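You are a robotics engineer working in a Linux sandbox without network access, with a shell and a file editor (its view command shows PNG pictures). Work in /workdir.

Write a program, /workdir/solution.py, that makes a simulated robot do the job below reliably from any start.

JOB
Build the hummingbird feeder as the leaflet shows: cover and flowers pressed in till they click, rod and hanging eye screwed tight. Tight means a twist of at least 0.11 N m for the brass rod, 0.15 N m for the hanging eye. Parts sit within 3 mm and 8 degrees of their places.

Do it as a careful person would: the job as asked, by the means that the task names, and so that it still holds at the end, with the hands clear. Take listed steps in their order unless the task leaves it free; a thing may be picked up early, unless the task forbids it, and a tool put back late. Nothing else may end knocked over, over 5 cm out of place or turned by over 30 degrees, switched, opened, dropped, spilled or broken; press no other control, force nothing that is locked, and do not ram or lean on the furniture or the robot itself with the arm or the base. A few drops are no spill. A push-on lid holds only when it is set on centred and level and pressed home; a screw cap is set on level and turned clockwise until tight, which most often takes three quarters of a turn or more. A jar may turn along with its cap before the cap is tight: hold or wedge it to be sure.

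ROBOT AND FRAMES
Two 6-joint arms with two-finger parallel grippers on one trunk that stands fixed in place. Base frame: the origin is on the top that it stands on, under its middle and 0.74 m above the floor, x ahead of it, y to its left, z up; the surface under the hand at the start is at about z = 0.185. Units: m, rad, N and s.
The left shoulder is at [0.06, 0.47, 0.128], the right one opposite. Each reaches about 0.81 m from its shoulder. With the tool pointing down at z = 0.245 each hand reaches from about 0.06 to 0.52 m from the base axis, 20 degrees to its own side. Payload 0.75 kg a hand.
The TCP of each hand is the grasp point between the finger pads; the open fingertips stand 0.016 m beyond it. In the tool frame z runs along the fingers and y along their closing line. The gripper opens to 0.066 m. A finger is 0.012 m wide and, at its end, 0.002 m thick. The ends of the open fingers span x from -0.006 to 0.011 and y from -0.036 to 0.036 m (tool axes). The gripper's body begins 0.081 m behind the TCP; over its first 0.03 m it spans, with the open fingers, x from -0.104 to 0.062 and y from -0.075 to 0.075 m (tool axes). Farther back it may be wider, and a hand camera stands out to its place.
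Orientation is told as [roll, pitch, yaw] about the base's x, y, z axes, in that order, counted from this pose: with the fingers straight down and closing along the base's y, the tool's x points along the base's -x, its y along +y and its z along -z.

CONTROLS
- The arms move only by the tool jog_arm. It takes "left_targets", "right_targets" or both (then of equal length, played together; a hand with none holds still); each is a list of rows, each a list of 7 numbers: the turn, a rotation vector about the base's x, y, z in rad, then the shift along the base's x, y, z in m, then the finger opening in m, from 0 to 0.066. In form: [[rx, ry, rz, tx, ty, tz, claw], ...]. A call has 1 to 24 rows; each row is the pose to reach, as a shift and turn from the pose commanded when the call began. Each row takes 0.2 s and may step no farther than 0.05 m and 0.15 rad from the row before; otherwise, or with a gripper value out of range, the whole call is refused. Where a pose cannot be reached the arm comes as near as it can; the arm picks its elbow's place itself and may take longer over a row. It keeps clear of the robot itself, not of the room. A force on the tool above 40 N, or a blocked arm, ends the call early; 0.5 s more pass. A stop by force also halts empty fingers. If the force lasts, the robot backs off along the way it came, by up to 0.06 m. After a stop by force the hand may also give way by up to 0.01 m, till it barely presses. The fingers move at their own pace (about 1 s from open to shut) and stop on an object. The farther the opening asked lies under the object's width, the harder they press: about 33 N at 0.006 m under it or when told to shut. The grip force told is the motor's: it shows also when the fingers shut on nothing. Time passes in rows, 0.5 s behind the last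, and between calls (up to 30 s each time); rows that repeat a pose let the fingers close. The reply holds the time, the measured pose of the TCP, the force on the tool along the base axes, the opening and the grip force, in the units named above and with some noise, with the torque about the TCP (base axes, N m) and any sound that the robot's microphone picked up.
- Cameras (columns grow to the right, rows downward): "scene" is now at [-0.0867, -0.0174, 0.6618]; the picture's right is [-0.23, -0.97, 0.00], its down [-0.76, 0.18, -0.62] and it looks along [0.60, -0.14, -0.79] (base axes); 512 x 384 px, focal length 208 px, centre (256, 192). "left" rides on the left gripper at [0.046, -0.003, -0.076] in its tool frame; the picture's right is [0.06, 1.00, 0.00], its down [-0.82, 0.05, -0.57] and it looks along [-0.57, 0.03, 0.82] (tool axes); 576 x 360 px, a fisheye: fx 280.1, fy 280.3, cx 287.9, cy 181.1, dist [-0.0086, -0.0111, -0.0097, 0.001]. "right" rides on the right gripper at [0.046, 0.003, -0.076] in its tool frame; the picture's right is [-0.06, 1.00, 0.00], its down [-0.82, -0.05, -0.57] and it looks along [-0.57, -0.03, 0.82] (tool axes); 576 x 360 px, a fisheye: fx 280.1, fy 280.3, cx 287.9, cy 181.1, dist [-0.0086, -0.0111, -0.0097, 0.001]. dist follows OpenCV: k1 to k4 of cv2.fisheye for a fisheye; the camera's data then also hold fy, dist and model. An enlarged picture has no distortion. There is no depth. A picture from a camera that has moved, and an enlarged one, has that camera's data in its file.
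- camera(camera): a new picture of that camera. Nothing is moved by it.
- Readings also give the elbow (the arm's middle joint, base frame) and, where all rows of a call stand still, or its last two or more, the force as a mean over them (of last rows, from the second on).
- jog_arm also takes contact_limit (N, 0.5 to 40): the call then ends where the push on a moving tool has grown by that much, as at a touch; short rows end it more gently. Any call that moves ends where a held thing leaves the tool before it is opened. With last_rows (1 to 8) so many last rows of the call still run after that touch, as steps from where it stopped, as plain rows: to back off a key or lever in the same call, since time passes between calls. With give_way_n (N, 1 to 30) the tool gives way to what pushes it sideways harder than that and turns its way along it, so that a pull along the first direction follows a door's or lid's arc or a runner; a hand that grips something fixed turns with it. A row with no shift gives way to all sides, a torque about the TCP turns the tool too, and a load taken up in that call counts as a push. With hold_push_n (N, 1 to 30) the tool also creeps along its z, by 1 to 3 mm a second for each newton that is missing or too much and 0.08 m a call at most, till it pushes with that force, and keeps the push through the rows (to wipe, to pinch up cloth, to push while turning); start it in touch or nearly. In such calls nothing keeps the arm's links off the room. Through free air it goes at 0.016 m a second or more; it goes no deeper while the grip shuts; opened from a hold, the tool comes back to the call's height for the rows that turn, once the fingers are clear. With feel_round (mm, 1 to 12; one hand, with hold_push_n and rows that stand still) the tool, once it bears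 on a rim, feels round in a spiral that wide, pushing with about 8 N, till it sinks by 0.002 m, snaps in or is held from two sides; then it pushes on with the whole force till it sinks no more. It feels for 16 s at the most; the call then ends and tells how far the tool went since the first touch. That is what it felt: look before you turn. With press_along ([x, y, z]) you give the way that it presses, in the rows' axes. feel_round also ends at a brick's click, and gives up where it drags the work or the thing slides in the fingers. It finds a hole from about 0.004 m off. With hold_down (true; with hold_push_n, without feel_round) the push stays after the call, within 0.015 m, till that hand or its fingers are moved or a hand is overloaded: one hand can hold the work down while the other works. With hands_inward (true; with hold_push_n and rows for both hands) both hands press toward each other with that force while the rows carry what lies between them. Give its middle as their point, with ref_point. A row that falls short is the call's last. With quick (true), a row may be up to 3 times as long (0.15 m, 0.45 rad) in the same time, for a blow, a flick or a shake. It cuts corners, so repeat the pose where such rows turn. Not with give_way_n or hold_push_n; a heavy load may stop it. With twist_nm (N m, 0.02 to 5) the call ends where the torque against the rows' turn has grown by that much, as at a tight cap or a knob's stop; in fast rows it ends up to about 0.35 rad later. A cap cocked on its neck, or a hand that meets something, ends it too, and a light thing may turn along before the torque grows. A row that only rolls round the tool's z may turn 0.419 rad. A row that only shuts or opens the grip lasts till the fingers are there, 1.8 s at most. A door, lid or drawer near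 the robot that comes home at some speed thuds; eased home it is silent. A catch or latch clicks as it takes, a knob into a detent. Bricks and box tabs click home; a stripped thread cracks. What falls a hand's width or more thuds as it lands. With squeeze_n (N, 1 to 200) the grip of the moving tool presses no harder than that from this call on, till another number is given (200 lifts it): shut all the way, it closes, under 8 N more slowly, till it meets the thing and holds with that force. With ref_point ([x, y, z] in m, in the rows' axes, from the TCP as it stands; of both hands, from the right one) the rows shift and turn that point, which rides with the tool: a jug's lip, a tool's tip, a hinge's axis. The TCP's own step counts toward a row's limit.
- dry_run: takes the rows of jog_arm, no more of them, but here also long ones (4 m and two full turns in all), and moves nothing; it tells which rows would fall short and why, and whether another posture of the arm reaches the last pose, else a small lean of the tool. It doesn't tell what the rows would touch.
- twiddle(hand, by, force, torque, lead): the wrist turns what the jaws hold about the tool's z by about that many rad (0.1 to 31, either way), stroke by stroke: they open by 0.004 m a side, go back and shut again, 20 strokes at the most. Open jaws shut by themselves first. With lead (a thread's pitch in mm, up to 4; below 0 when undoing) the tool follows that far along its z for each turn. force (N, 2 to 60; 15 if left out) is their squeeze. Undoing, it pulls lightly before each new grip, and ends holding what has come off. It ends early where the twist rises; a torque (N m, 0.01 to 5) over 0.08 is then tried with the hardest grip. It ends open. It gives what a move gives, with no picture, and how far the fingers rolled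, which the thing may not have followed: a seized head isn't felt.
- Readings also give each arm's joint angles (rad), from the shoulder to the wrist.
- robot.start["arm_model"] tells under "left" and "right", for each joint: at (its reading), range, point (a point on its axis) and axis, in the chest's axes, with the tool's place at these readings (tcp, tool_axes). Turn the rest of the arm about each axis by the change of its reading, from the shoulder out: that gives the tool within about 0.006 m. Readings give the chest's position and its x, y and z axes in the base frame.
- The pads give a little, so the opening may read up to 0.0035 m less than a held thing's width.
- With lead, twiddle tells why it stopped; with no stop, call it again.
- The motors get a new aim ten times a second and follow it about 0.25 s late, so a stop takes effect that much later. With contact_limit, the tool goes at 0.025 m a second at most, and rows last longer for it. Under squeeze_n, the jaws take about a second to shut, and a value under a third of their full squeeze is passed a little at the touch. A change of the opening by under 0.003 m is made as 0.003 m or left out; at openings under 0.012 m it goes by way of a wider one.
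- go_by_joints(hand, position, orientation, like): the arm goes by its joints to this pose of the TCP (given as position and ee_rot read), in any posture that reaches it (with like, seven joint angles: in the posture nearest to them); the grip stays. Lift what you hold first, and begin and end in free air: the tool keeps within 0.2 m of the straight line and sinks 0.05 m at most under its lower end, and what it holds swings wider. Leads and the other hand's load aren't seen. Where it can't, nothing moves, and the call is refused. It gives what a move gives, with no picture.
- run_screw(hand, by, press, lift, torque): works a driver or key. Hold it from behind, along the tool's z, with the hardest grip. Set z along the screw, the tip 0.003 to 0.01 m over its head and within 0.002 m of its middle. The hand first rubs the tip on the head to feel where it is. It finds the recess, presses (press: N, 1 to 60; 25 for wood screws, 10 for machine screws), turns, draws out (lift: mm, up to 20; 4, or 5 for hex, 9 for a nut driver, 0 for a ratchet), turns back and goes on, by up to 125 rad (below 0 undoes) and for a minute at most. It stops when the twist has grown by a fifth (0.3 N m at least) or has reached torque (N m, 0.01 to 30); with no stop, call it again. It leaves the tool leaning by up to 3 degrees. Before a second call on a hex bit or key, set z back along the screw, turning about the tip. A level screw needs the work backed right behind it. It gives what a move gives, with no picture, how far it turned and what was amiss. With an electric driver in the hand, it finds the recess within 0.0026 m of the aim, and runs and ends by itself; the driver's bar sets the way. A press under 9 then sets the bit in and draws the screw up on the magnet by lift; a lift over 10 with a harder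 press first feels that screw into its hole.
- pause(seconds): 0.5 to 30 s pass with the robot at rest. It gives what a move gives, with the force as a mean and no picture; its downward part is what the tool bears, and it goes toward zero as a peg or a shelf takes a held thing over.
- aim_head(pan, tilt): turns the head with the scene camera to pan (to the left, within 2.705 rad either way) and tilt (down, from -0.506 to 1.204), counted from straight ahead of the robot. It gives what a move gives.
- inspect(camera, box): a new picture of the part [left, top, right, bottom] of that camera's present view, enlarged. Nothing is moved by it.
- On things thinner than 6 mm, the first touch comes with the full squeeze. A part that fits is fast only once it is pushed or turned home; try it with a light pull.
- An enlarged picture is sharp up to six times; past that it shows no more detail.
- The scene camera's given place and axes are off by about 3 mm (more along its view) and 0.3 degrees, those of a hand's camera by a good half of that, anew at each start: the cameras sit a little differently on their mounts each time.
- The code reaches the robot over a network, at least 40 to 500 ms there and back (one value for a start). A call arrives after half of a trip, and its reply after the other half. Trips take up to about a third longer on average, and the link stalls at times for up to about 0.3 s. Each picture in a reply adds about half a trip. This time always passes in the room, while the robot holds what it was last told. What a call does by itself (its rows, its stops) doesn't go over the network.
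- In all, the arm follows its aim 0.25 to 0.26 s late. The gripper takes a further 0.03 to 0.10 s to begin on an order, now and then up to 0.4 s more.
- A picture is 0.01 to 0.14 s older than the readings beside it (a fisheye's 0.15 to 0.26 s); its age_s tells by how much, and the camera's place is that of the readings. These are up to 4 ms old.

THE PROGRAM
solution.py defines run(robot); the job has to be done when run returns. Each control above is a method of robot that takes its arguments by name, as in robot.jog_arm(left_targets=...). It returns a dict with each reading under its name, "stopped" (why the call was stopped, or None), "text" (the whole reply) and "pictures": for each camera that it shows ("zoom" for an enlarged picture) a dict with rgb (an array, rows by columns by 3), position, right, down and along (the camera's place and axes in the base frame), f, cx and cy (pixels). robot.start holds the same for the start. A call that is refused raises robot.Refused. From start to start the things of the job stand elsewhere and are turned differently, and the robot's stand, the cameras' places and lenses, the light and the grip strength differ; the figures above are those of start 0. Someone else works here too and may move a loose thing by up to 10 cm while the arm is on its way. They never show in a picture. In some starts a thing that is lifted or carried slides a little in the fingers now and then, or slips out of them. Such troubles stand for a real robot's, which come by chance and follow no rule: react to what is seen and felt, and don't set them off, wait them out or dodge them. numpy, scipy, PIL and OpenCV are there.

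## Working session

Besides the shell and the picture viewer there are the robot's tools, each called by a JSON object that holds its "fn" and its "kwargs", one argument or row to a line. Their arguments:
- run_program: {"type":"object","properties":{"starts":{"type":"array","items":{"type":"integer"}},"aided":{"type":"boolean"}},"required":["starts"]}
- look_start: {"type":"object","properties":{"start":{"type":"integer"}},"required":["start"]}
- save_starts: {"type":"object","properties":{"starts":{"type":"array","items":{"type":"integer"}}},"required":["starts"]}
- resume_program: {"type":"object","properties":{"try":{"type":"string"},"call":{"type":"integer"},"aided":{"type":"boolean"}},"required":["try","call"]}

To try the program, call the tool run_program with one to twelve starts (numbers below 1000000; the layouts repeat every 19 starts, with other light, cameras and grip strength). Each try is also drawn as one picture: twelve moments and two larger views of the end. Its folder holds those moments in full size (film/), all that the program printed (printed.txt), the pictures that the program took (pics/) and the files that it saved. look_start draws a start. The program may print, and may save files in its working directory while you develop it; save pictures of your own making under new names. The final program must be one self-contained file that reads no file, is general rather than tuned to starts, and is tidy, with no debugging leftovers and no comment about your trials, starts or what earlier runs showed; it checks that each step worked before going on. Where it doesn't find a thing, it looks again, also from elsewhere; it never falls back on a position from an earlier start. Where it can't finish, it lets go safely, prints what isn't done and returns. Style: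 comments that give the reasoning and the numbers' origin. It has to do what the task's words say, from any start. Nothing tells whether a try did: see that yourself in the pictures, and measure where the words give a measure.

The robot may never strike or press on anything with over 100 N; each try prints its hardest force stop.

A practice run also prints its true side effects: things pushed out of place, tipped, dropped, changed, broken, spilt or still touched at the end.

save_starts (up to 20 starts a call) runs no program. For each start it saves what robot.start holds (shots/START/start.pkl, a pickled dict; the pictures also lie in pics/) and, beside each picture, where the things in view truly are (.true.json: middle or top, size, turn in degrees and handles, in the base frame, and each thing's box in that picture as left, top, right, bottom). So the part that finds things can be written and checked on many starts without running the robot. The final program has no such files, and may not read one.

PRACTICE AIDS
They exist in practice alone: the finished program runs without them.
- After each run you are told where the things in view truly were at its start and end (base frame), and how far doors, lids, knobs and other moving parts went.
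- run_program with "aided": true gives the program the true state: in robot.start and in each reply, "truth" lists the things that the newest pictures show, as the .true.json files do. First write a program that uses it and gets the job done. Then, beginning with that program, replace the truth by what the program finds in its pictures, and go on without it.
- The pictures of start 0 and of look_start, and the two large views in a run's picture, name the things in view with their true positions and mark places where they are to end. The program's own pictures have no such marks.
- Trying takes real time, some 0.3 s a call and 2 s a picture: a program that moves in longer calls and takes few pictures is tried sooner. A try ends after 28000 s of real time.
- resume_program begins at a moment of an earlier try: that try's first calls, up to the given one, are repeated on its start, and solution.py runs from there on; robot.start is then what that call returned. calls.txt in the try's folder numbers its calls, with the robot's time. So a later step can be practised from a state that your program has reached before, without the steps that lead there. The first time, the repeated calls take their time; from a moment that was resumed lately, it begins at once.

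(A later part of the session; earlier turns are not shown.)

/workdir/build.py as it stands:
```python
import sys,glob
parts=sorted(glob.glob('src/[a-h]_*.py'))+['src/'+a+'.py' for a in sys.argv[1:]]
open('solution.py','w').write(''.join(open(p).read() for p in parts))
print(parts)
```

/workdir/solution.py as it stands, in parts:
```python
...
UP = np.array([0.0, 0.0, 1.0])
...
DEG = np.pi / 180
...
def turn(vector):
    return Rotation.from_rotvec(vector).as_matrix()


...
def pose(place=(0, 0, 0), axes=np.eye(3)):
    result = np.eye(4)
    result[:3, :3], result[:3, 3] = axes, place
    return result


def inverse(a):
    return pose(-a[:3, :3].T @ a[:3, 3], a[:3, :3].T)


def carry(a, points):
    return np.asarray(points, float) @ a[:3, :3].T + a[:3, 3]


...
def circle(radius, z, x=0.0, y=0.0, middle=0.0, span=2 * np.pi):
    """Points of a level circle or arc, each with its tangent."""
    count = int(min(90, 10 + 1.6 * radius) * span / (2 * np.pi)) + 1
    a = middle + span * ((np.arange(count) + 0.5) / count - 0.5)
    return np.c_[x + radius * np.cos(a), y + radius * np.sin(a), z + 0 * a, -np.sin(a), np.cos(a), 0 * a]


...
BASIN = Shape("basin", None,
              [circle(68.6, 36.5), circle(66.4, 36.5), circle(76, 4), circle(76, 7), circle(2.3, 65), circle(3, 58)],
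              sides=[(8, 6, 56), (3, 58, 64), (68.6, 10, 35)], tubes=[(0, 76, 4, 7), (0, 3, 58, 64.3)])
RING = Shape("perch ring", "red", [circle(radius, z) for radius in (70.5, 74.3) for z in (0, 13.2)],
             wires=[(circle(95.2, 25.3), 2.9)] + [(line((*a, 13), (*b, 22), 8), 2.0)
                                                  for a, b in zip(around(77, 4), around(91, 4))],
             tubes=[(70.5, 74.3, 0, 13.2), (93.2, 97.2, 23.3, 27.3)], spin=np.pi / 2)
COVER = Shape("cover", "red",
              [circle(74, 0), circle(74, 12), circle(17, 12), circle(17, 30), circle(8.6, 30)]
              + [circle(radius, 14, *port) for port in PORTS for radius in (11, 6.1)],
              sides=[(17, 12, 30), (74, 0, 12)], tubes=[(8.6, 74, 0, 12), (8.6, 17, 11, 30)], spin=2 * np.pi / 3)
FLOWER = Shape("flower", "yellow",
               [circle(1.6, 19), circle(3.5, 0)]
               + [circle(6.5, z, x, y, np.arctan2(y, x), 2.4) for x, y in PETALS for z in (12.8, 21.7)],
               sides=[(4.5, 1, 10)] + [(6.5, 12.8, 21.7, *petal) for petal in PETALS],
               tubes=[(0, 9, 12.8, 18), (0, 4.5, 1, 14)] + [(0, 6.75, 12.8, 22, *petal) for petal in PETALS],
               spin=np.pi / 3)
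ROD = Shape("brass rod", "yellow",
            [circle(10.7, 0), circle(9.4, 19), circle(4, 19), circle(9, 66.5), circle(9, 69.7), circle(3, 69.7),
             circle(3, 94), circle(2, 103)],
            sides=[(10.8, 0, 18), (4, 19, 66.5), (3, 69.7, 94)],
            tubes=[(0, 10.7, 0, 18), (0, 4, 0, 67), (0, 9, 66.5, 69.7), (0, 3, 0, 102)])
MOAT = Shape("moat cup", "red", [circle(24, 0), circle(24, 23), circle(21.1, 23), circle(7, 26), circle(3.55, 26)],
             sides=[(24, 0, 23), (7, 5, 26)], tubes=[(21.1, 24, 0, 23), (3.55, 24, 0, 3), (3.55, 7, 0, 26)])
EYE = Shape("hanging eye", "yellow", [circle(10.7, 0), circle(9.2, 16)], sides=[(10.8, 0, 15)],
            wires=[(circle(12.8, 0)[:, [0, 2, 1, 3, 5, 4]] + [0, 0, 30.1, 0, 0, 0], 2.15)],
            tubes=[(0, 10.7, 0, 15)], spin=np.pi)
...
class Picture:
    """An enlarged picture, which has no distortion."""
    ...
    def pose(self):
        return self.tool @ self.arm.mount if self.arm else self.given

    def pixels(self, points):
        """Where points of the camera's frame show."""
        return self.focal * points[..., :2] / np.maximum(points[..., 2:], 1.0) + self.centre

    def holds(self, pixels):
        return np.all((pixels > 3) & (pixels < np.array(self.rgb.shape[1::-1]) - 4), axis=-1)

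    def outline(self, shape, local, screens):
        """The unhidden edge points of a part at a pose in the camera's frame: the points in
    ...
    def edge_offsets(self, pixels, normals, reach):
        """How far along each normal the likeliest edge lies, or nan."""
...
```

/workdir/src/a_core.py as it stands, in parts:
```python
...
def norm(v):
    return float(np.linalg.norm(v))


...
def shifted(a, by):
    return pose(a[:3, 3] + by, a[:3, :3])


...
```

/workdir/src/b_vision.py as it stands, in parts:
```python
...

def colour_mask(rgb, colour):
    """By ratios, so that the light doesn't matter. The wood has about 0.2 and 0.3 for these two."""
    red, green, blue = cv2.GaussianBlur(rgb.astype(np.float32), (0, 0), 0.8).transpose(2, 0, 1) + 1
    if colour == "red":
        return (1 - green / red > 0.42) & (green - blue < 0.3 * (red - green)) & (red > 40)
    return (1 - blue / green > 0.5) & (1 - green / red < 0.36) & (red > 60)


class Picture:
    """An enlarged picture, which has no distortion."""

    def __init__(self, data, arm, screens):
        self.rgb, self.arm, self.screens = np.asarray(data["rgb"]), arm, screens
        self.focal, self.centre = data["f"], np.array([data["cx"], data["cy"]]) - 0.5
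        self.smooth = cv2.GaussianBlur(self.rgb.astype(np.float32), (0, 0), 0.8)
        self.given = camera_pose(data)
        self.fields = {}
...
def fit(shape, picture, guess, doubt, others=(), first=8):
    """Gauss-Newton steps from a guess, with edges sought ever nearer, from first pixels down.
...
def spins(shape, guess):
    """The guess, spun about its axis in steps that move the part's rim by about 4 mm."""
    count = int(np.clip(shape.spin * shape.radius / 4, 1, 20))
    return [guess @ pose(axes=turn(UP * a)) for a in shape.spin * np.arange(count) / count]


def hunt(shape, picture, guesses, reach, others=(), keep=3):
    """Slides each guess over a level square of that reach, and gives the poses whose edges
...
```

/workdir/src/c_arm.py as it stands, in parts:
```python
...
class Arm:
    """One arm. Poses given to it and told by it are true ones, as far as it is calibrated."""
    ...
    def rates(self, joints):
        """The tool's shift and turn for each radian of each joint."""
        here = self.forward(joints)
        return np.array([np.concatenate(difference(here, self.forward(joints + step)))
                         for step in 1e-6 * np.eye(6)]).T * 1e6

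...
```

{"fn": "run_program", "kwargs": {
  "starts": [9,10,12,14,15],
  "aided": true
}}

```text
start 9: the program ran to its end; ended at 7 s after 7 calls; force stops 0; side effects: none; picture: runs/011_start9/film.png
truly, at the start (base frame, m): nectar basin middle [0.564, 0.014, 0.033], turned -180.0 degrees; perch ring middle [0.41, -0.254, 0.02], turned 89.0 degrees; ant moat cup middle [0.576, -0.197, 0.018], turned 89.0 degrees; feeder cover middle [0.432, 0.267, 0.02], turned 93.0 degrees; flower port middle [0.595, 0.216, 0.019], turned 93.0 degrees; flower port middle [0.592, 0.276, 0.019], turned 93.0 degrees; flower port middle [0.586, 0.403, 0.01], turned 11.0 degrees; brass rod middle [0.578, -0.269, 0.057], turned 89.0 degrees; hanging eye middle [0.577, -0.329, 0.029], turned 89.0 degrees; breakfast plate middle [0.255, -0.73, 0.196], turned 180.0 degrees; berry bowl middle [0.295, -0.935, 0.208], turned 180.0 degrees; flower tray middle [0.472, 0.269, 0.009], turned 93.0 degrees; feeder leaflet middle [0.179, 0.052, 0.133], turned 90.0 degrees
truly, at the end (base frame, m): nectar basin middle [0.564, 0.014, 0.033], turned -180.0 degrees; perch ring middle [0.41, -0.254, 0.02], turned 89.0 degrees; ant moat cup middle [0.576, -0.197, 0.018], turned 89.0 degrees; feeder cover middle [0.432, 0.267, 0.02], turned 93.0 degrees; flower port middle [0.595, 0.216, 0.019], turned 93.0 degrees; flower port middle [0.592, 0.276, 0.019], turned 93.0 degrees; flower port middle [0.586, 0.403, 0.01], turned 11.0 degrees; brass rod middle [0.578, -0.269, 0.057], turned 89.0 degrees; hanging eye middle [0.577, -0.329, 0.029], turned 89.0 degrees; breakfast plate middle [0.255, -0.73, 0.196], turned 180.0 degrees; perch tray middle [0.46, -0.255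, 0.007], turned 89.0 degrees; flower tray middle [0.472, 0.269, 0.009], turned 93.0 degrees

start 10: the program ran to its end; ended at 8 s after 7 calls; force stops 0; side effects: none; picture: runs/011_start10/film.png
truly, at the start (base frame, m): nectar basin middle [0.466, 0.003, 0.033], turned -72.0 degrees; perch ring middle [0.421, -0.247, 0.02], turned 83.0 degrees; ant moat cup middle [0.593, -0.208, 0.018], turned 83.0 degrees; feeder cover middle [0.441, 0.305, 0.02], turned 90.0 degrees; flower port middle [0.601, 0.246, 0.019], turned 90.0 degrees; flower port middle [0.601, 0.306, 0.019], turned 90.0 degrees; flower port middle [0.62, 0.369, 0.017], turned 39.0 degrees; brass rod middle [0.586, -0.28, 0.057], turned 83.0 degrees; hanging eye middle [0.579, -0.339, 0.029], turned 83.0 degrees; breakfast plate middle [0.255, -0.73, 0.196], turned 180.0 degrees; berry bowl middle [0.295, -0.935, 0.208], turned 180.0 degrees
truly, at the end (base frame, m): nectar basin middle [0.466, 0.003, 0.033], turned -72.0 degrees; perch ring middle [0.421, -0.247, 0.02], turned 83.0 degrees; ant moat cup middle [0.593, -0.208, 0.018], turned 83.0 degrees; feeder cover middle [0.441, 0.305, 0.02], turned 90.0 degrees; flower port middle [0.601, 0.246, 0.019], turned 90.0 degrees; flower port middle [0.601, 0.306, 0.019], turned 90.0 degrees; flower port middle [0.62, 0.369, 0.017], turned 39.0 degrees; brass rod middle [0.586, -0.28, 0.057], turned 83.0 degrees; hanging eye middle [0.579, -0.339, 0.029], turned 83.0 degrees; breakfast plate middle [0.255, -0.73, 0.196], turned 180.0 degrees; flower tray middle [0.481, 0.306, 0.009], turned 90.0 degrees; perch tray middle [0.471, -0.253, 0.007], turned 83.0 degrees

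start 12: the program ran to its end; ended at 7 s after 7 calls; force stops 0; side effects: none; picture: runs/011_start12/film.png
truly, at the start (base frame, m): nectar basin middle [0.468, 0.004, 0.033], turned 79.0 degrees; perch ring middle [0.414, -0.249, 0.02], turned 89.0 degrees; ant moat cup middle [0.58, -0.191, 0.018], turned 89.0 degrees; feeder cover middle [0.434, 0.258, 0.02], turned 89.0 degrees; flower port middle [0.592, 0.194, 0.019], turned 89.0 degrees; flower port middle [0.593, 0.254, 0.019], turned 89.0 degrees; flower port middle [0.538, 0.352, 0.017], turned -88.0 degrees; brass rod middle [0.582, -0.263, 0.057], turned 89.0 degrees; hanging eye middle [0.581, -0.323, 0.029], turned 89.0 degrees; feeder leaflet middle [0.182, -0.035, 0.133], turned 90.0 degrees; flower tray middle [0.474, 0.257, 0.009], turned 89.0 degrees; perch tray middle [0.464, -0.25, 0.007], turned 89.0 degrees
truly, at the end (base frame, m): nectar basin middle [0.468, 0.004, 0.033], turned 79.0 degrees; perch ring middle [0.414, -0.249, 0.02], turned 89.0 degrees; ant moat cup middle [0.58, -0.191, 0.018], turned 89.0 degrees; feeder cover middle [0.434, 0.258, 0.02], turned 89.0 degrees; flower port middle [0.592, 0.194, 0.019], turned 89.0 degrees; flower port middle [0.593, 0.254, 0.019], turned 89.0 degrees; flower port middle [0.538, 0.352, 0.017], turned -88.0 degrees; brass rod middle [0.582, -0.263, 0.057], turned 89.0 degrees; hanging eye middle [0.581, -0.323, 0.029], turned 89.0 degrees; breakfast plate middle [0.255, -0.78, 0.196], turned 180.0 degrees; perch tray middle [0.464, -0.25, 0.007], turned 89.0 degrees; flower tray middle [0.474, 0.257, 0.009], turned 89.0 degrees

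start 14: the program ran to its end; ended at 8 s after 7 calls; force stops 0; side effects: none; picture: runs/011_start14/film.png
truly, at the start (base frame, m): nectar basin middle [0.518, -0.029, 0.033], turned -31.0 degrees; perch ring middle [0.435, -0.292, 0.02], turned 93.0 degrees; ant moat cup middle [0.596, -0.223, 0.018], turned 93.0 degrees; feeder cover middle [0.42, 0.258, 0.02], turned 90.0 degrees; flower port middle [0.58, 0.198, 0.019], turned 90.0 degrees; flower port middle [0.58, 0.258, 0.019], turned 90.0 degrees; flower port middle [0.523, 0.33, 0.017], turned -87.0 degrees; brass rod middle [0.604, -0.294, 0.057], turned 93.0 degrees; hanging eye middle [0.607, -0.354, 0.029], turned 93.0 degrees; feeder leaflet middle [0.178, 0.063, 0.133], turned 88.0 degrees; perch tray middle [0.485, -0.289, 0.007], turned 93.0 degrees; flower tray middle [0.46, 0.258, 0.009], turned 90.0 degrees
truly, at the end (base frame, m): nectar basin middle [0.518, -0.029, 0.033], turned -31.0 degrees; perch ring middle [0.435, -0.292, 0.02], turned 93.0 degrees; ant moat cup middle [0.596, -0.223, 0.018], turned 93.0 degrees; feeder cover middle [0.42, 0.258, 0.02], turned 90.0 degrees; flower port middle [0.58, 0.198, 0.019], turned 90.0 degrees; flower port middle [0.58, 0.258, 0.019], turned 90.0 degrees; flower port middle [0.523, 0.33, 0.017], turned -87.0 degrees; brass rod middle [0.604, -0.294, 0.057], turned 93.0 degrees; hanging eye middle [0.607, -0.354, 0.029], turned 93.0 degrees; perch tray middle [0.485, -0.289, 0.007], turned 93.0 degrees; breakfast plate middle [0.255, -0.78, 0.196], turned 180.0 degrees; flower tray middle [0.46, 0.258, 0.009], turned 90.0 degrees

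start 15: the program ran to its end; ended at 9 s after 7 calls; force stops 0; side effects: none; picture: runs/011_start15/film.png
truly, at the start (base frame, m): nectar basin middle [0.518, -0.047, 0.033], turned -76.0 degrees; perch ring middle [0.425, -0.317, 0.02], turned 99.0 degrees; ant moat cup middle [0.579, -0.232, 0.018], turned 99.0 degrees; feeder cover middle [0.433, 0.203, 0.02], turned 93.0 degrees; flower port middle [0.596, 0.151, 0.019], turned 93.0 degrees; flower port middle [0.593, 0.211, 0.019], turned 93.0 degrees; brass rod middle [0.593, -0.302, 0.057], turned 99.0 degrees; hanging eye middle [0.602, -0.362, 0.029], turned 99.0 degrees; breakfast plate middle [0.255, -0.78, 0.196], turned 180.0 degrees; feeder leaflet middle [0.18, -0.01, 0.133], turned 90.0 degrees; berry bowl middle [0.295, -0.985, 0.208], turned 180.0 degrees; flower tray middle [0.473, 0.205, 0.009], turned 93.0 degrees
truly, at the end (base frame, m): nectar basin middle [0.518, -0.047, 0.033], turned -76.0 degrees; perch ring middle [0.425, -0.317, 0.02], turned 99.0 degrees; ant moat cup middle [0.579, -0.232, 0.018], turned 99.0 degrees; feeder cover middle [0.433, 0.203, 0.02], turned 93.0 degrees; flower port middle [0.596, 0.151, 0.019], turned 93.0 degrees; flower port middle [0.593, 0.211, 0.019], turned 93.0 degrees; flower port middle [0.624, 0.39, 0.012], turned -9.0 degrees; brass rod middle [0.593, -0.302, 0.057], turned 99.0 degrees; hanging eye middle [0.602, -0.362, 0.029], turned 99.0 degrees; perch tray middle [0.474, -0.309, 0.007], turned 99.0 degrees; breakfast plate middle [0.255, -0.78, 0.196], turned 180.0 degrees; flower tray middle [0.473, 0.205, 0.009], turned 93.0 degrees
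```

```bash
cd /workdir && cat > e1.py <<'E'
import pickle,cv2,numpy as np,glob,solution as s
rows=[]
for n in (0,4,9):
    L=pickle.load(open(glob.glob(f'runs/01[01]_start{n}/log.pkl')[0],'rb'))
    r=[]
    for o in L[:0:-1]:
        z=o['pictures']['zoom'];r.append(cv2.resize(z['rgb'][...,::-1],(480,480),interpolation=cv2.INTER_AREA))
    m=L[1]['pictures']['zoom']['rgb'];k=m//3;k[s.colour_mask(m,'red')]=(255,0,0);k[s.colour_mask(m,'yellow')]=(255,255,0)
    rows.append(np.hstack(r+[cv2.resize(k[...,::-1],(480,480),interpolation=cv2.INTER_AREA)]))
cv2.imwrite('tmp/a.png',np.vstack(rows))
E
python3 e1.py
```

```text
(no output)
```

View /workdir/tmp/a.png

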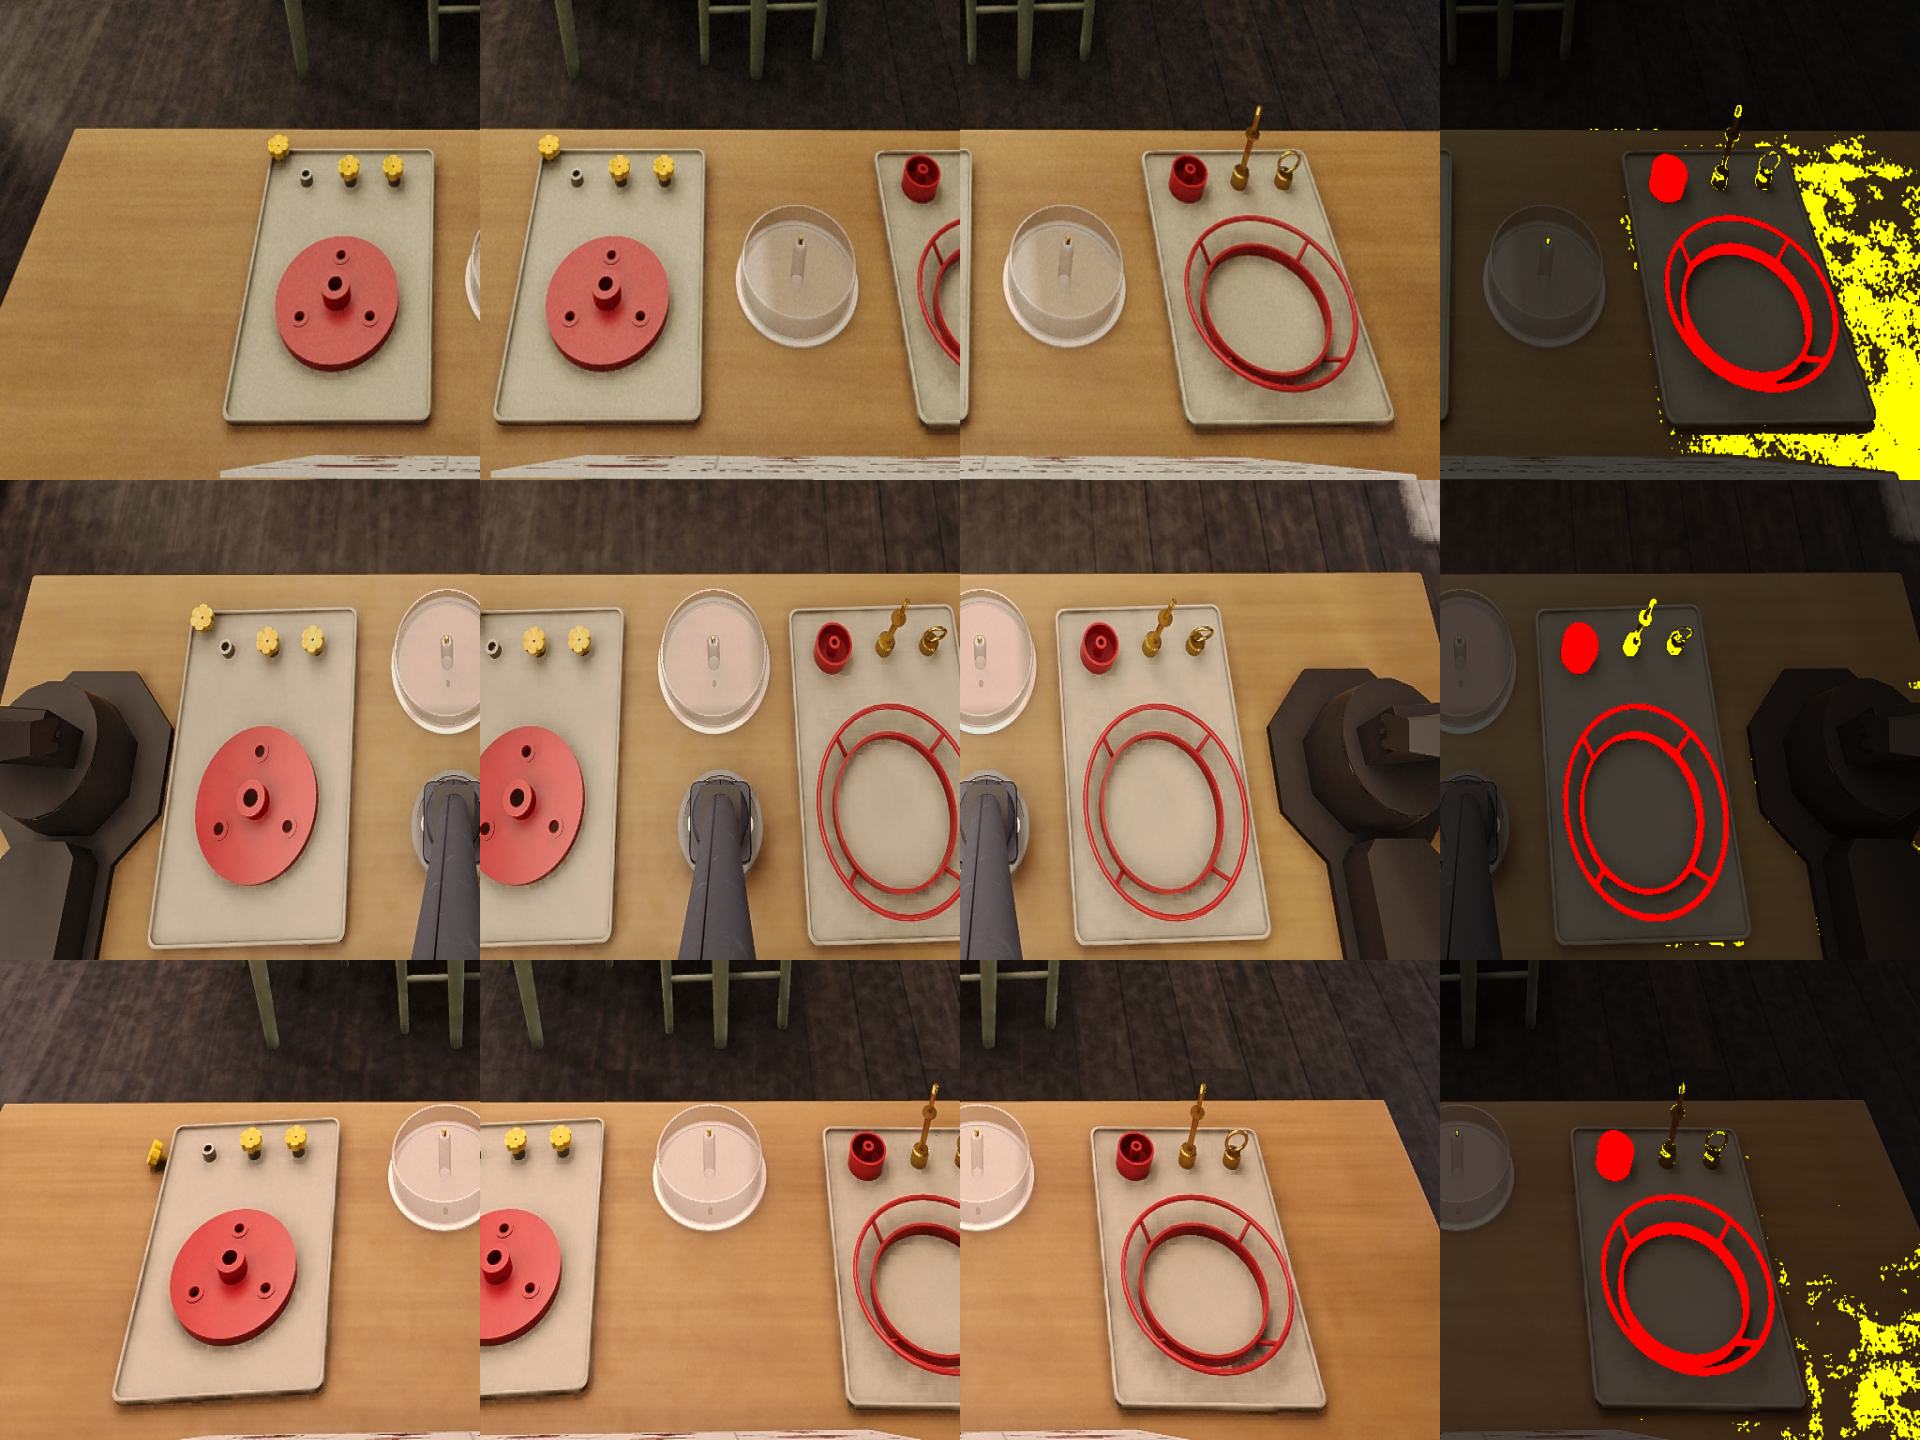

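```bash
cd /workdir && cat > dev.py <<'E'
import pickle,cv2,numpy as np,glob,time,solution as s
from solution import *
np.set_printoptions(linewidth=200,suppress=True,precision=2)
NAMES={'nectar basin':BASIN,'perch ring':RING,'ant moat cup':MOAT,'feeder cover':COVER,'flower port':FLOWER,'brass rod':ROD,'hanging eye':EYE}
HALF={'nectar basin':32.5,'perch ring':15,'ant moat cup':13,'feeder cover':15,'flower port':11.5,'brass rod':51.5,'hanging eye':24}
def true_pose(t):
    return pose(np.array(t['centre'])*1000-[0,0,HALF[t['name']]],turn(UP*t['yaw']*DEG))
def survey_logs():
    for p in sorted(glob.glob('runs/01[01]_start*/log.pkl')):
        L=pickle.load(open(p,'rb'));T={}
        for o in L:
            for t in o['truth']:
                if t['name'] in NAMES:T[(t['name'],tuple(t['centre']))]=t
        yield int(p.split('start')[1].split('/')[0]),[Picture(o['pictures']['zoom'],None,[]) for o in L[1:]],list(T.values())
def draw(sights,size=480):
    pic=sights[0].picture;im=cv2.resize(pic.rgb[...,::-1],(size,size),interpolation=cv2.INTER_CUBIC);k=size/pic.rgb.shape[0]
    for si in sights:
        p,u,n=pic.outline(si.shape,si.local,pic.screens)
        ok=pic.holds(u);u,n=u[ok],n[ok]
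        if not len(u): continue
        o=pic.edge_offsets(u,n,2)
        for a,b in zip(u,o): cv2.circle(im,tuple((((a+.5)*k-.5)*16).astype(int)),14,(0,255,0) if abs(b)<1 else (255,0,0),-1,cv2.LINE_AA,4)
    return np.ascontiguousarray(im[::-1,::-1] if pic.arm else im)
def sheet(ims,n,name='tmp/a.png'):
    ims=list(ims)+[0*ims[0]]*(-len(ims)%n)
    cv2.imwrite(name,np.vstack([np.hstack(ims[i:i+n]) for i in range(0,len(ims),n)]))
E
cat > e2.py <<'E'
from dev import *
for n,P,T in survey_logs():
    def col(p,pic):
        u=pic.pixels(carry(inverse(pic.pose),p)).astype(int);c=pic.smooth[u[1]-1:u[1]+2,u[0]-1:u[0]+2].mean((0,1));return '(%3d %.2f %.2f)'%(c[0],1-c[1]/c[0],1-c[2]/c[1])
    g=lambda k:true_pose([t for t in T if t['name']==k][0])[:3,3]
    print(n,'wood',col(g('nectar basin')+[-110,0,0],P[1]),'tray',col(g('perch ring'),P[0]),'rod',col(g('brass rod')+[0,0,9],P[0]),'eye',col(g('hanging eye')+[0,0,8],P[0]),'flower',col(g('flower port')+[0,7,22],P[2]),'cover',col(g('feeder cover')+[0,45,12],P[2]),'basin',col(g('nectar basin')+[0,35,5],P[1]))
E
python3 e2.py
```

```text
0 wood (167 0.26 0.41) tray (178 0.08 0.18) rod (113 0.38 0.79) eye (116 0.36 0.79) flower (234 0.18 0.64) cover (196 0.51 0.12) basin (193 0.11 0.13)
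1 wood (182 0.20 0.30) tray (197 0.07 0.11) rod (147 0.28 0.65) eye (106 0.36 0.72) flower (249 0.17 0.47) cover (208 0.51 0.05) basin (210 0.09 0.08)
2 wood (162 0.20 0.35) tray (174 0.07 0.14) rod (127 0.31 0.75) eye (117 0.32 0.74) flower (218 0.09 0.41) cover (189 0.53 0.10) basin (187 0.09 0.11)
3 wood (175 0.22 0.38) tray (183 0.08 0.15) rod (134 0.31 0.68) eye (119 0.31 0.62) flower (233 0.19 0.69) cover (205 0.50 0.09) basin (199 0.10 0.11)
4 wood (170 0.21 0.33) tray (200 0.10 0.14) rod (129 0.42 0.83) eye (129 0.28 0.55) flower (233 0.17 0.44) cover (206 0.60 0.10) basin (215 0.15 0.11)
5 wood (188 0.20 0.34) tray (200 0.07 0.12) rod (107 0.35 0.73) eye ( 85 0.38 0.68) flower (252 0.15 0.50) cover (219 0.47 0.05) basin (218 0.08 0.09)
6 wood (192 0.19 0.32) tray (199 0.07 0.13) rod (166 0.19 0.57) eye (169 0.21 0.56) flower (245 0.18 0.62) cover (215 0.48 0.05) basin (212 0.08 0.09)
7 wood (188 0.23 0.36) tray (195 0.11 0.16) rod (131 0.36 0.79) eye (119 0.38 0.75) flower (249 0.21 0.60) cover (206 0.58 0.10) basin (211 0.12 0.12)
8 wood (180 0.25 0.37) tray (186 0.11 0.16) rod (192 0.22 0.55) eye (140 0.27 0.61) flower (236 0.19 0.57) cover (208 0.56 0.08) basin (208 0.12 0.12)
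10 wood (145 0.13 0.26) tray (157 -0.01 0.06) rod (140 0.16 0.55) eye (115 0.18 0.48) flower (188 0.08 0.46) cover (167 0.47 -0.01) basin (169 0.01 0.04)
12 wood (181 0.21 0.31) tray (198 0.07 0.11) rod (176 0.22 0.54) eye (129 0.25 0.59) flower (249 0.18 0.59) cover (213 0.50 0.04) basin (212 0.09 0.08)
14 wood (187 0.33 0.45) tray (192 0.19 0.26) rod (112 0.50 0.82) eye (102 0.51 0.82) flower (218 0.24 0.58) cover (211 0.68 0.25) basin (219 0.20 0.18)
15 wood (173 0.20 0.31) tray (185 0.07 0.11) rod (161 0.21 0.55) eye (165 0.19 0.51) flower (230 0.18 0.68) cover (205 0.47 0.04) basin (203 0.08 0.08)
9 wood (197 0.29 0.36) tray (211 0.16 0.16) rod (109 0.48 0.81) eye ( 93 0.48 0.77) flower (243 0.19 0.51) cover (231 0.62 0.07) basin (238 0.16 0.11)
```

```bash
cd /workdir && python3 - <<'E'
p='src/b_vision.py';t=open(p).read()
a=t.index('def colour_mask');b=t.index('class Picture')
t=t[:a]+'''def colour_mask(rgb, colour):
    """By ratios, and loosely, as the colour cast varies: wood may pass for yellow."""
    red, green, blue = cv2.GaussianBlur(rgb.astype(np.float32), (0, 0), 0.8).transpose(2, 0, 1) + 1
    if colour == "red":
        return (green < 0.62 * red) & (green - blue < 0.4 * (red - green)) & (red > 40)
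    return (blue < 0.66 * green) & (green - blue > 0.5 * (red - green)) & (red > 50)


'''+t[b:]
t+='''

def locate(shape, picture, guess, reach, doubt, others=(), any_spin=True):
    """The best sight of a part within reach of the guess."""
    starts = [place for _, place in hunt(shape, picture, [guess], reach, others, keep=2)]
    if any_spin and shape.spin and starts:
        starts = [hunt(shape, picture, spins(shape, place), 3, others, keep=1)[0][1] for place in starts]
    return max((fit(shape, picture, place, doubt, others) for place in [guess] + starts), key=lambda s: s.match)


def scan(shape, picture, middle, reach, guess, keep=4):
    """Seeks a part, lying as the guess does, all over a square of the table."""
    ticks = 80 * np.arange(-(reach // 80), reach // 80 + 1)
    into, ranked = inverse(picture.pose), []
    for x, y in itertools.product(middle[0] + ticks, middle[1] + ticks):
        tile = shifted(guess, (x - guess[0, 3], y - guess[1, 3], 0))
        if np.all(abs(picture.pixels(carry(into, tile[:3, 3])) - len(picture.rgb) / 2) < 0.6 * len(picture.rgb)):
            ranked += hunt(shape, picture, [tile], 42, keep=2)
    sights = []
    for _, place in sorted(ranked, key=lambda entry: -entry[0]):
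        if len(sights) < keep and all(norm(place[:2, 3] - s.pose[:2, 3]) > 15 for s in sights):
            sights.append(locate(shape, picture, place, 4, (5, 2, 0.01)))
    return sorted(sights, key=lambda s: -s.match)
'''
open(p,'w').write(t)
E
python3 build.py t_survey; cat > e3.py <<'E'
from dev import *
import sys
for n,P,T in survey_logs():
    if len(sys.argv)>1 and str(n) not in sys.argv: continue
    out=[];t0=time.time();A={0:[],1:[],2:[]}
    for name,sh in NAMES.items():
        i={'nectar basin':1,'feeder cover':2,'flower port':2}.get(name,0)
        S=scan(sh,P[i],np.array([500 if n!=4 else 100,270*(i-1)]),250,pose((0,0,4)),keep=5 if sh is FLOWER else 3)
        G=[true_pose(t)[:3,3] for t in T if t['name']==name]
        r=''
        for x in S:
            e=min(norm((x.pose[:3,3]-g)[:2]) for g in G)
            r+=' %.2f'%x.match+('[%.0f]'%e if e<12 else '')
            if e<12:A[i].append(x)
        out.append(name.split()[-1][:4]+r)
    print(n,' | '.join(out),'%.0fs'%(time.time()-t0))
E
python3 e3.py
```

```text
['src/a_core.py', 'src/b_vision.py', 'src/c_arm.py', 'src/t_survey.py']
0 basi 0.90[3] 0.45 0.31 | ring 0.84[3] 0.24[9] 0.19 | cup 0.86[11] 0.22 0.20 | cove 0.83[3] 0.20[12] 0.13 | port 0.90[11] 0.86[11] 0.75[10] 0.47 0.34 | rod 0.69[12] 0.52 0.45 | eye 0.51 0.48 0.39 5s
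1 basi 0.95[6] 0.44 0.37 | ring 0.88[7] 0.23 0.22 | cup 0.89[4] 0.27 0.18 | cove 0.85[6] 0.85[6] 0.11 | port 0.88[7] 0.83[8] 0.81[8] 0.34 0.32 | rod 0.77[3] 0.20 0.19 | eye 0.55 0.50 0.30 5s
2 basi 0.88[5] 0.36 0.27 | ring 0.88[6] 0.24 0.19 | cup 0.88[6] 0.28 0.22 | cove 0.88[6] 0.16 0.12 | port 0.82[9] 0.77[9] 0.73[11] 0.31 0.24 | rod 0.79[6] 0.33 0.29 | eye 0.57 0.42 0.27 5s
3 basi 0.91[1] 0.39 0.34 | ring 0.88[3] 0.29[10] 0.22 | cup 0.89[6] 0.27 0.20 | cove 0.86[3] 0.12 0.11 | port 0.80[3] 0.78[6] 0.76[3] 0.40 0.33 | rod 0.69[6] 0.45 0.32 | eye 0.57 0.52 0.39 6s
4 basi 0.96[2] 0.49 0.29 | ring 0.94[4] 0.26 0.22 | cup 0.90[3] 0.15 0.15 | cove 0.85[2] 0.17 0.12 | port 0.94[2] 0.90[2] 0.89[2] 0.38 0.30 | rod 0.74[3] 0.52 0.31 | eye 0.59 0.38 0.35 5s
5 basi 0.91[6] 0.40 0.27 | ring 0.86[7] 0.26[6] 0.23 | cup 0.85[8] 0.25 0.18 | cove 0.84[6] 0.21[11] 0.08 | port 0.81[7] 0.79[5] 0.79[8] 0.44 0.24 | rod 0.67[8] 0.19 0.18 | eye 0.52 0.45 0.38 5s
6 basi 0.90[4] 0.39 0.35 | ring 0.89[5] 0.35[4] 0.27 | cup 0.90[6] 0.27 0.18 | cove 0.84[2] 0.12 0.11 | port 0.85[1] 0.84[4] 0.79[3] 0.32 0.22 | rod 0.72[6] 0.24 0.22 | eye 0.58 0.45 0.29 5s
7 basi 0.91[4] 0.35 0.35 | ring 0.88[4] 0.26[11] 0.22 | cup 0.86[9] 0.23 0.20 | cove 0.86[5] 0.11 0.10 | port 0.86[11] 0.80 0.76[12] 0.31 0.30 | rod 0.77[8] 0.32 0.32 | eye 0.60 0.38 0.32 5s
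8 basi 0.89[8] 0.43 0.31 | ring 0.89[9] 0.17 0.15 | cup 0.88[3] 0.27 0.20 | cove 0.84[6] 0.23 0.14 | port 0.82[2] 0.80[2] 0.78[10] 0.35 0.22 | rod 0.77[4] 0.30 0.22 | eye 0.55 0.47 0.34 5s
10 basi 0.93[4] 0.40 0.25 | ring 0.89[3] 0.24 0.20 | cup 0.87[5] 0.26 0.19 | cove 0.86[6] 0.12 0.11 | port 0.83[6] 0.76[5] 0.66[4] 0.33 0.21 | rod 0.76[6] 0.27 0.20 | eye 0.60 0.47 0.28 6s
12 basi 0.91[1] 0.38 0.32 | ring 0.83[1] 0.34[8] 0.18 | cup 0.83[2] 0.29 0.22 | cove 0.83[1] 0.14 0.11 | port 0.85[2] 0.79[2] 0.77[2] 0.29 0.28 | rod 0.70[2] 0.28 0.23 | eye 0.55 0.42 0.41 5s
14 basi 0.90[8] 0.38 0.28 | ring 0.90[6] 0.89[7] 0.71 | cup 0.89 0.27[10] 0.22 | cove 0.86[9] 0.12 0.11 | port 0.89[11] 0.83 0.76 0.29 0.26 | rod 0.76 0.48 0.44 | eye 0.54 0.51 0.45 5s
15 basi 0.85[1] 0.42 0.26 | ring 0.85[1] 0.20 0.14 | cup 0.88[6] 0.25 0.21 | cove 0.81[4] 0.10 0.10 | port 0.78[8] 0.76[8] 0.72[2] 0.51 0.33 | rod 0.72[6] 0.23 0.23 | eye 0.76[6] 0.57 0.34 5s
9 basi 0.90[7] 0.38 0.34 | ring 0.89[8] 0.26 0.23 | cup 0.91[4] 0.21 0.18 | cove 0.85[5] 0.14 0.11 | port 0.81[4] 0.80[4] 0.38 0.34 0.28 | rod 0.78[3] 0.22 0.20 | eye 0.50 0.45 0.27 5s
```

```bash
cd /workdir
cat > e4.py <<'E'
from dev import *
# stiffness from the servo logs
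L=pickle.load(open('runs/009_start13/log.pkl','rb'))
class R: start=pickle.load(open('shots/13/start.pkl','rb'))
A=Arm(R,'right');X=[];Y=[]
for c,q,r in L:
    J=A.rates(q);tau=J.T@np.r_[np.array(r['right_mean force'] if 'right_mean force' in r else r['right_contact_force'])/1000,r['right_ft_torque']]
    X.append(c-q);Y.append(tau)
X=np.array(X);Y=np.array(Y)
for j in range(6):
    print(j,np.polyfit(X[:,j],Y[:,j],1),np.corrcoef(X[:,j],Y[:,j])[0,1].round(2),X[:,j].std().round(4),Y[:,j].min().round(2),Y[:,j].max().round(2))
L=pickle.load(open('runs/007_start12/log.pkl','rb'))
ims=[]
for o in L:
    if isinstance(o,dict) and o.get('pictures'):
        for k,p in o['pictures'].items():
            ims.append(cv2.resize(p['rgb'][...,::-1],(480,300),interpolation=cv2.INTER_AREA))
print(len(ims));sheet(ims[-9:],3)
E
python3 e4.py
```

```text
0 [25.02 -0.05] 0.15 0.0015 -0.73 0.65
1 [-92.38   0.48] -0.65 0.0055 -2.28 1.54
2 [-8.86 -1.3 ] -0.01 0.0022 -4.54 2.19
3 [34.91 -0.13] 0.48 0.0018 -0.29 0.41
4 [-15.17  -1.28] -0.09 0.0039 -2.68 0.8
5 [-2.62  0.01] -0.12 0.0014 -0.1 0.07
32
```

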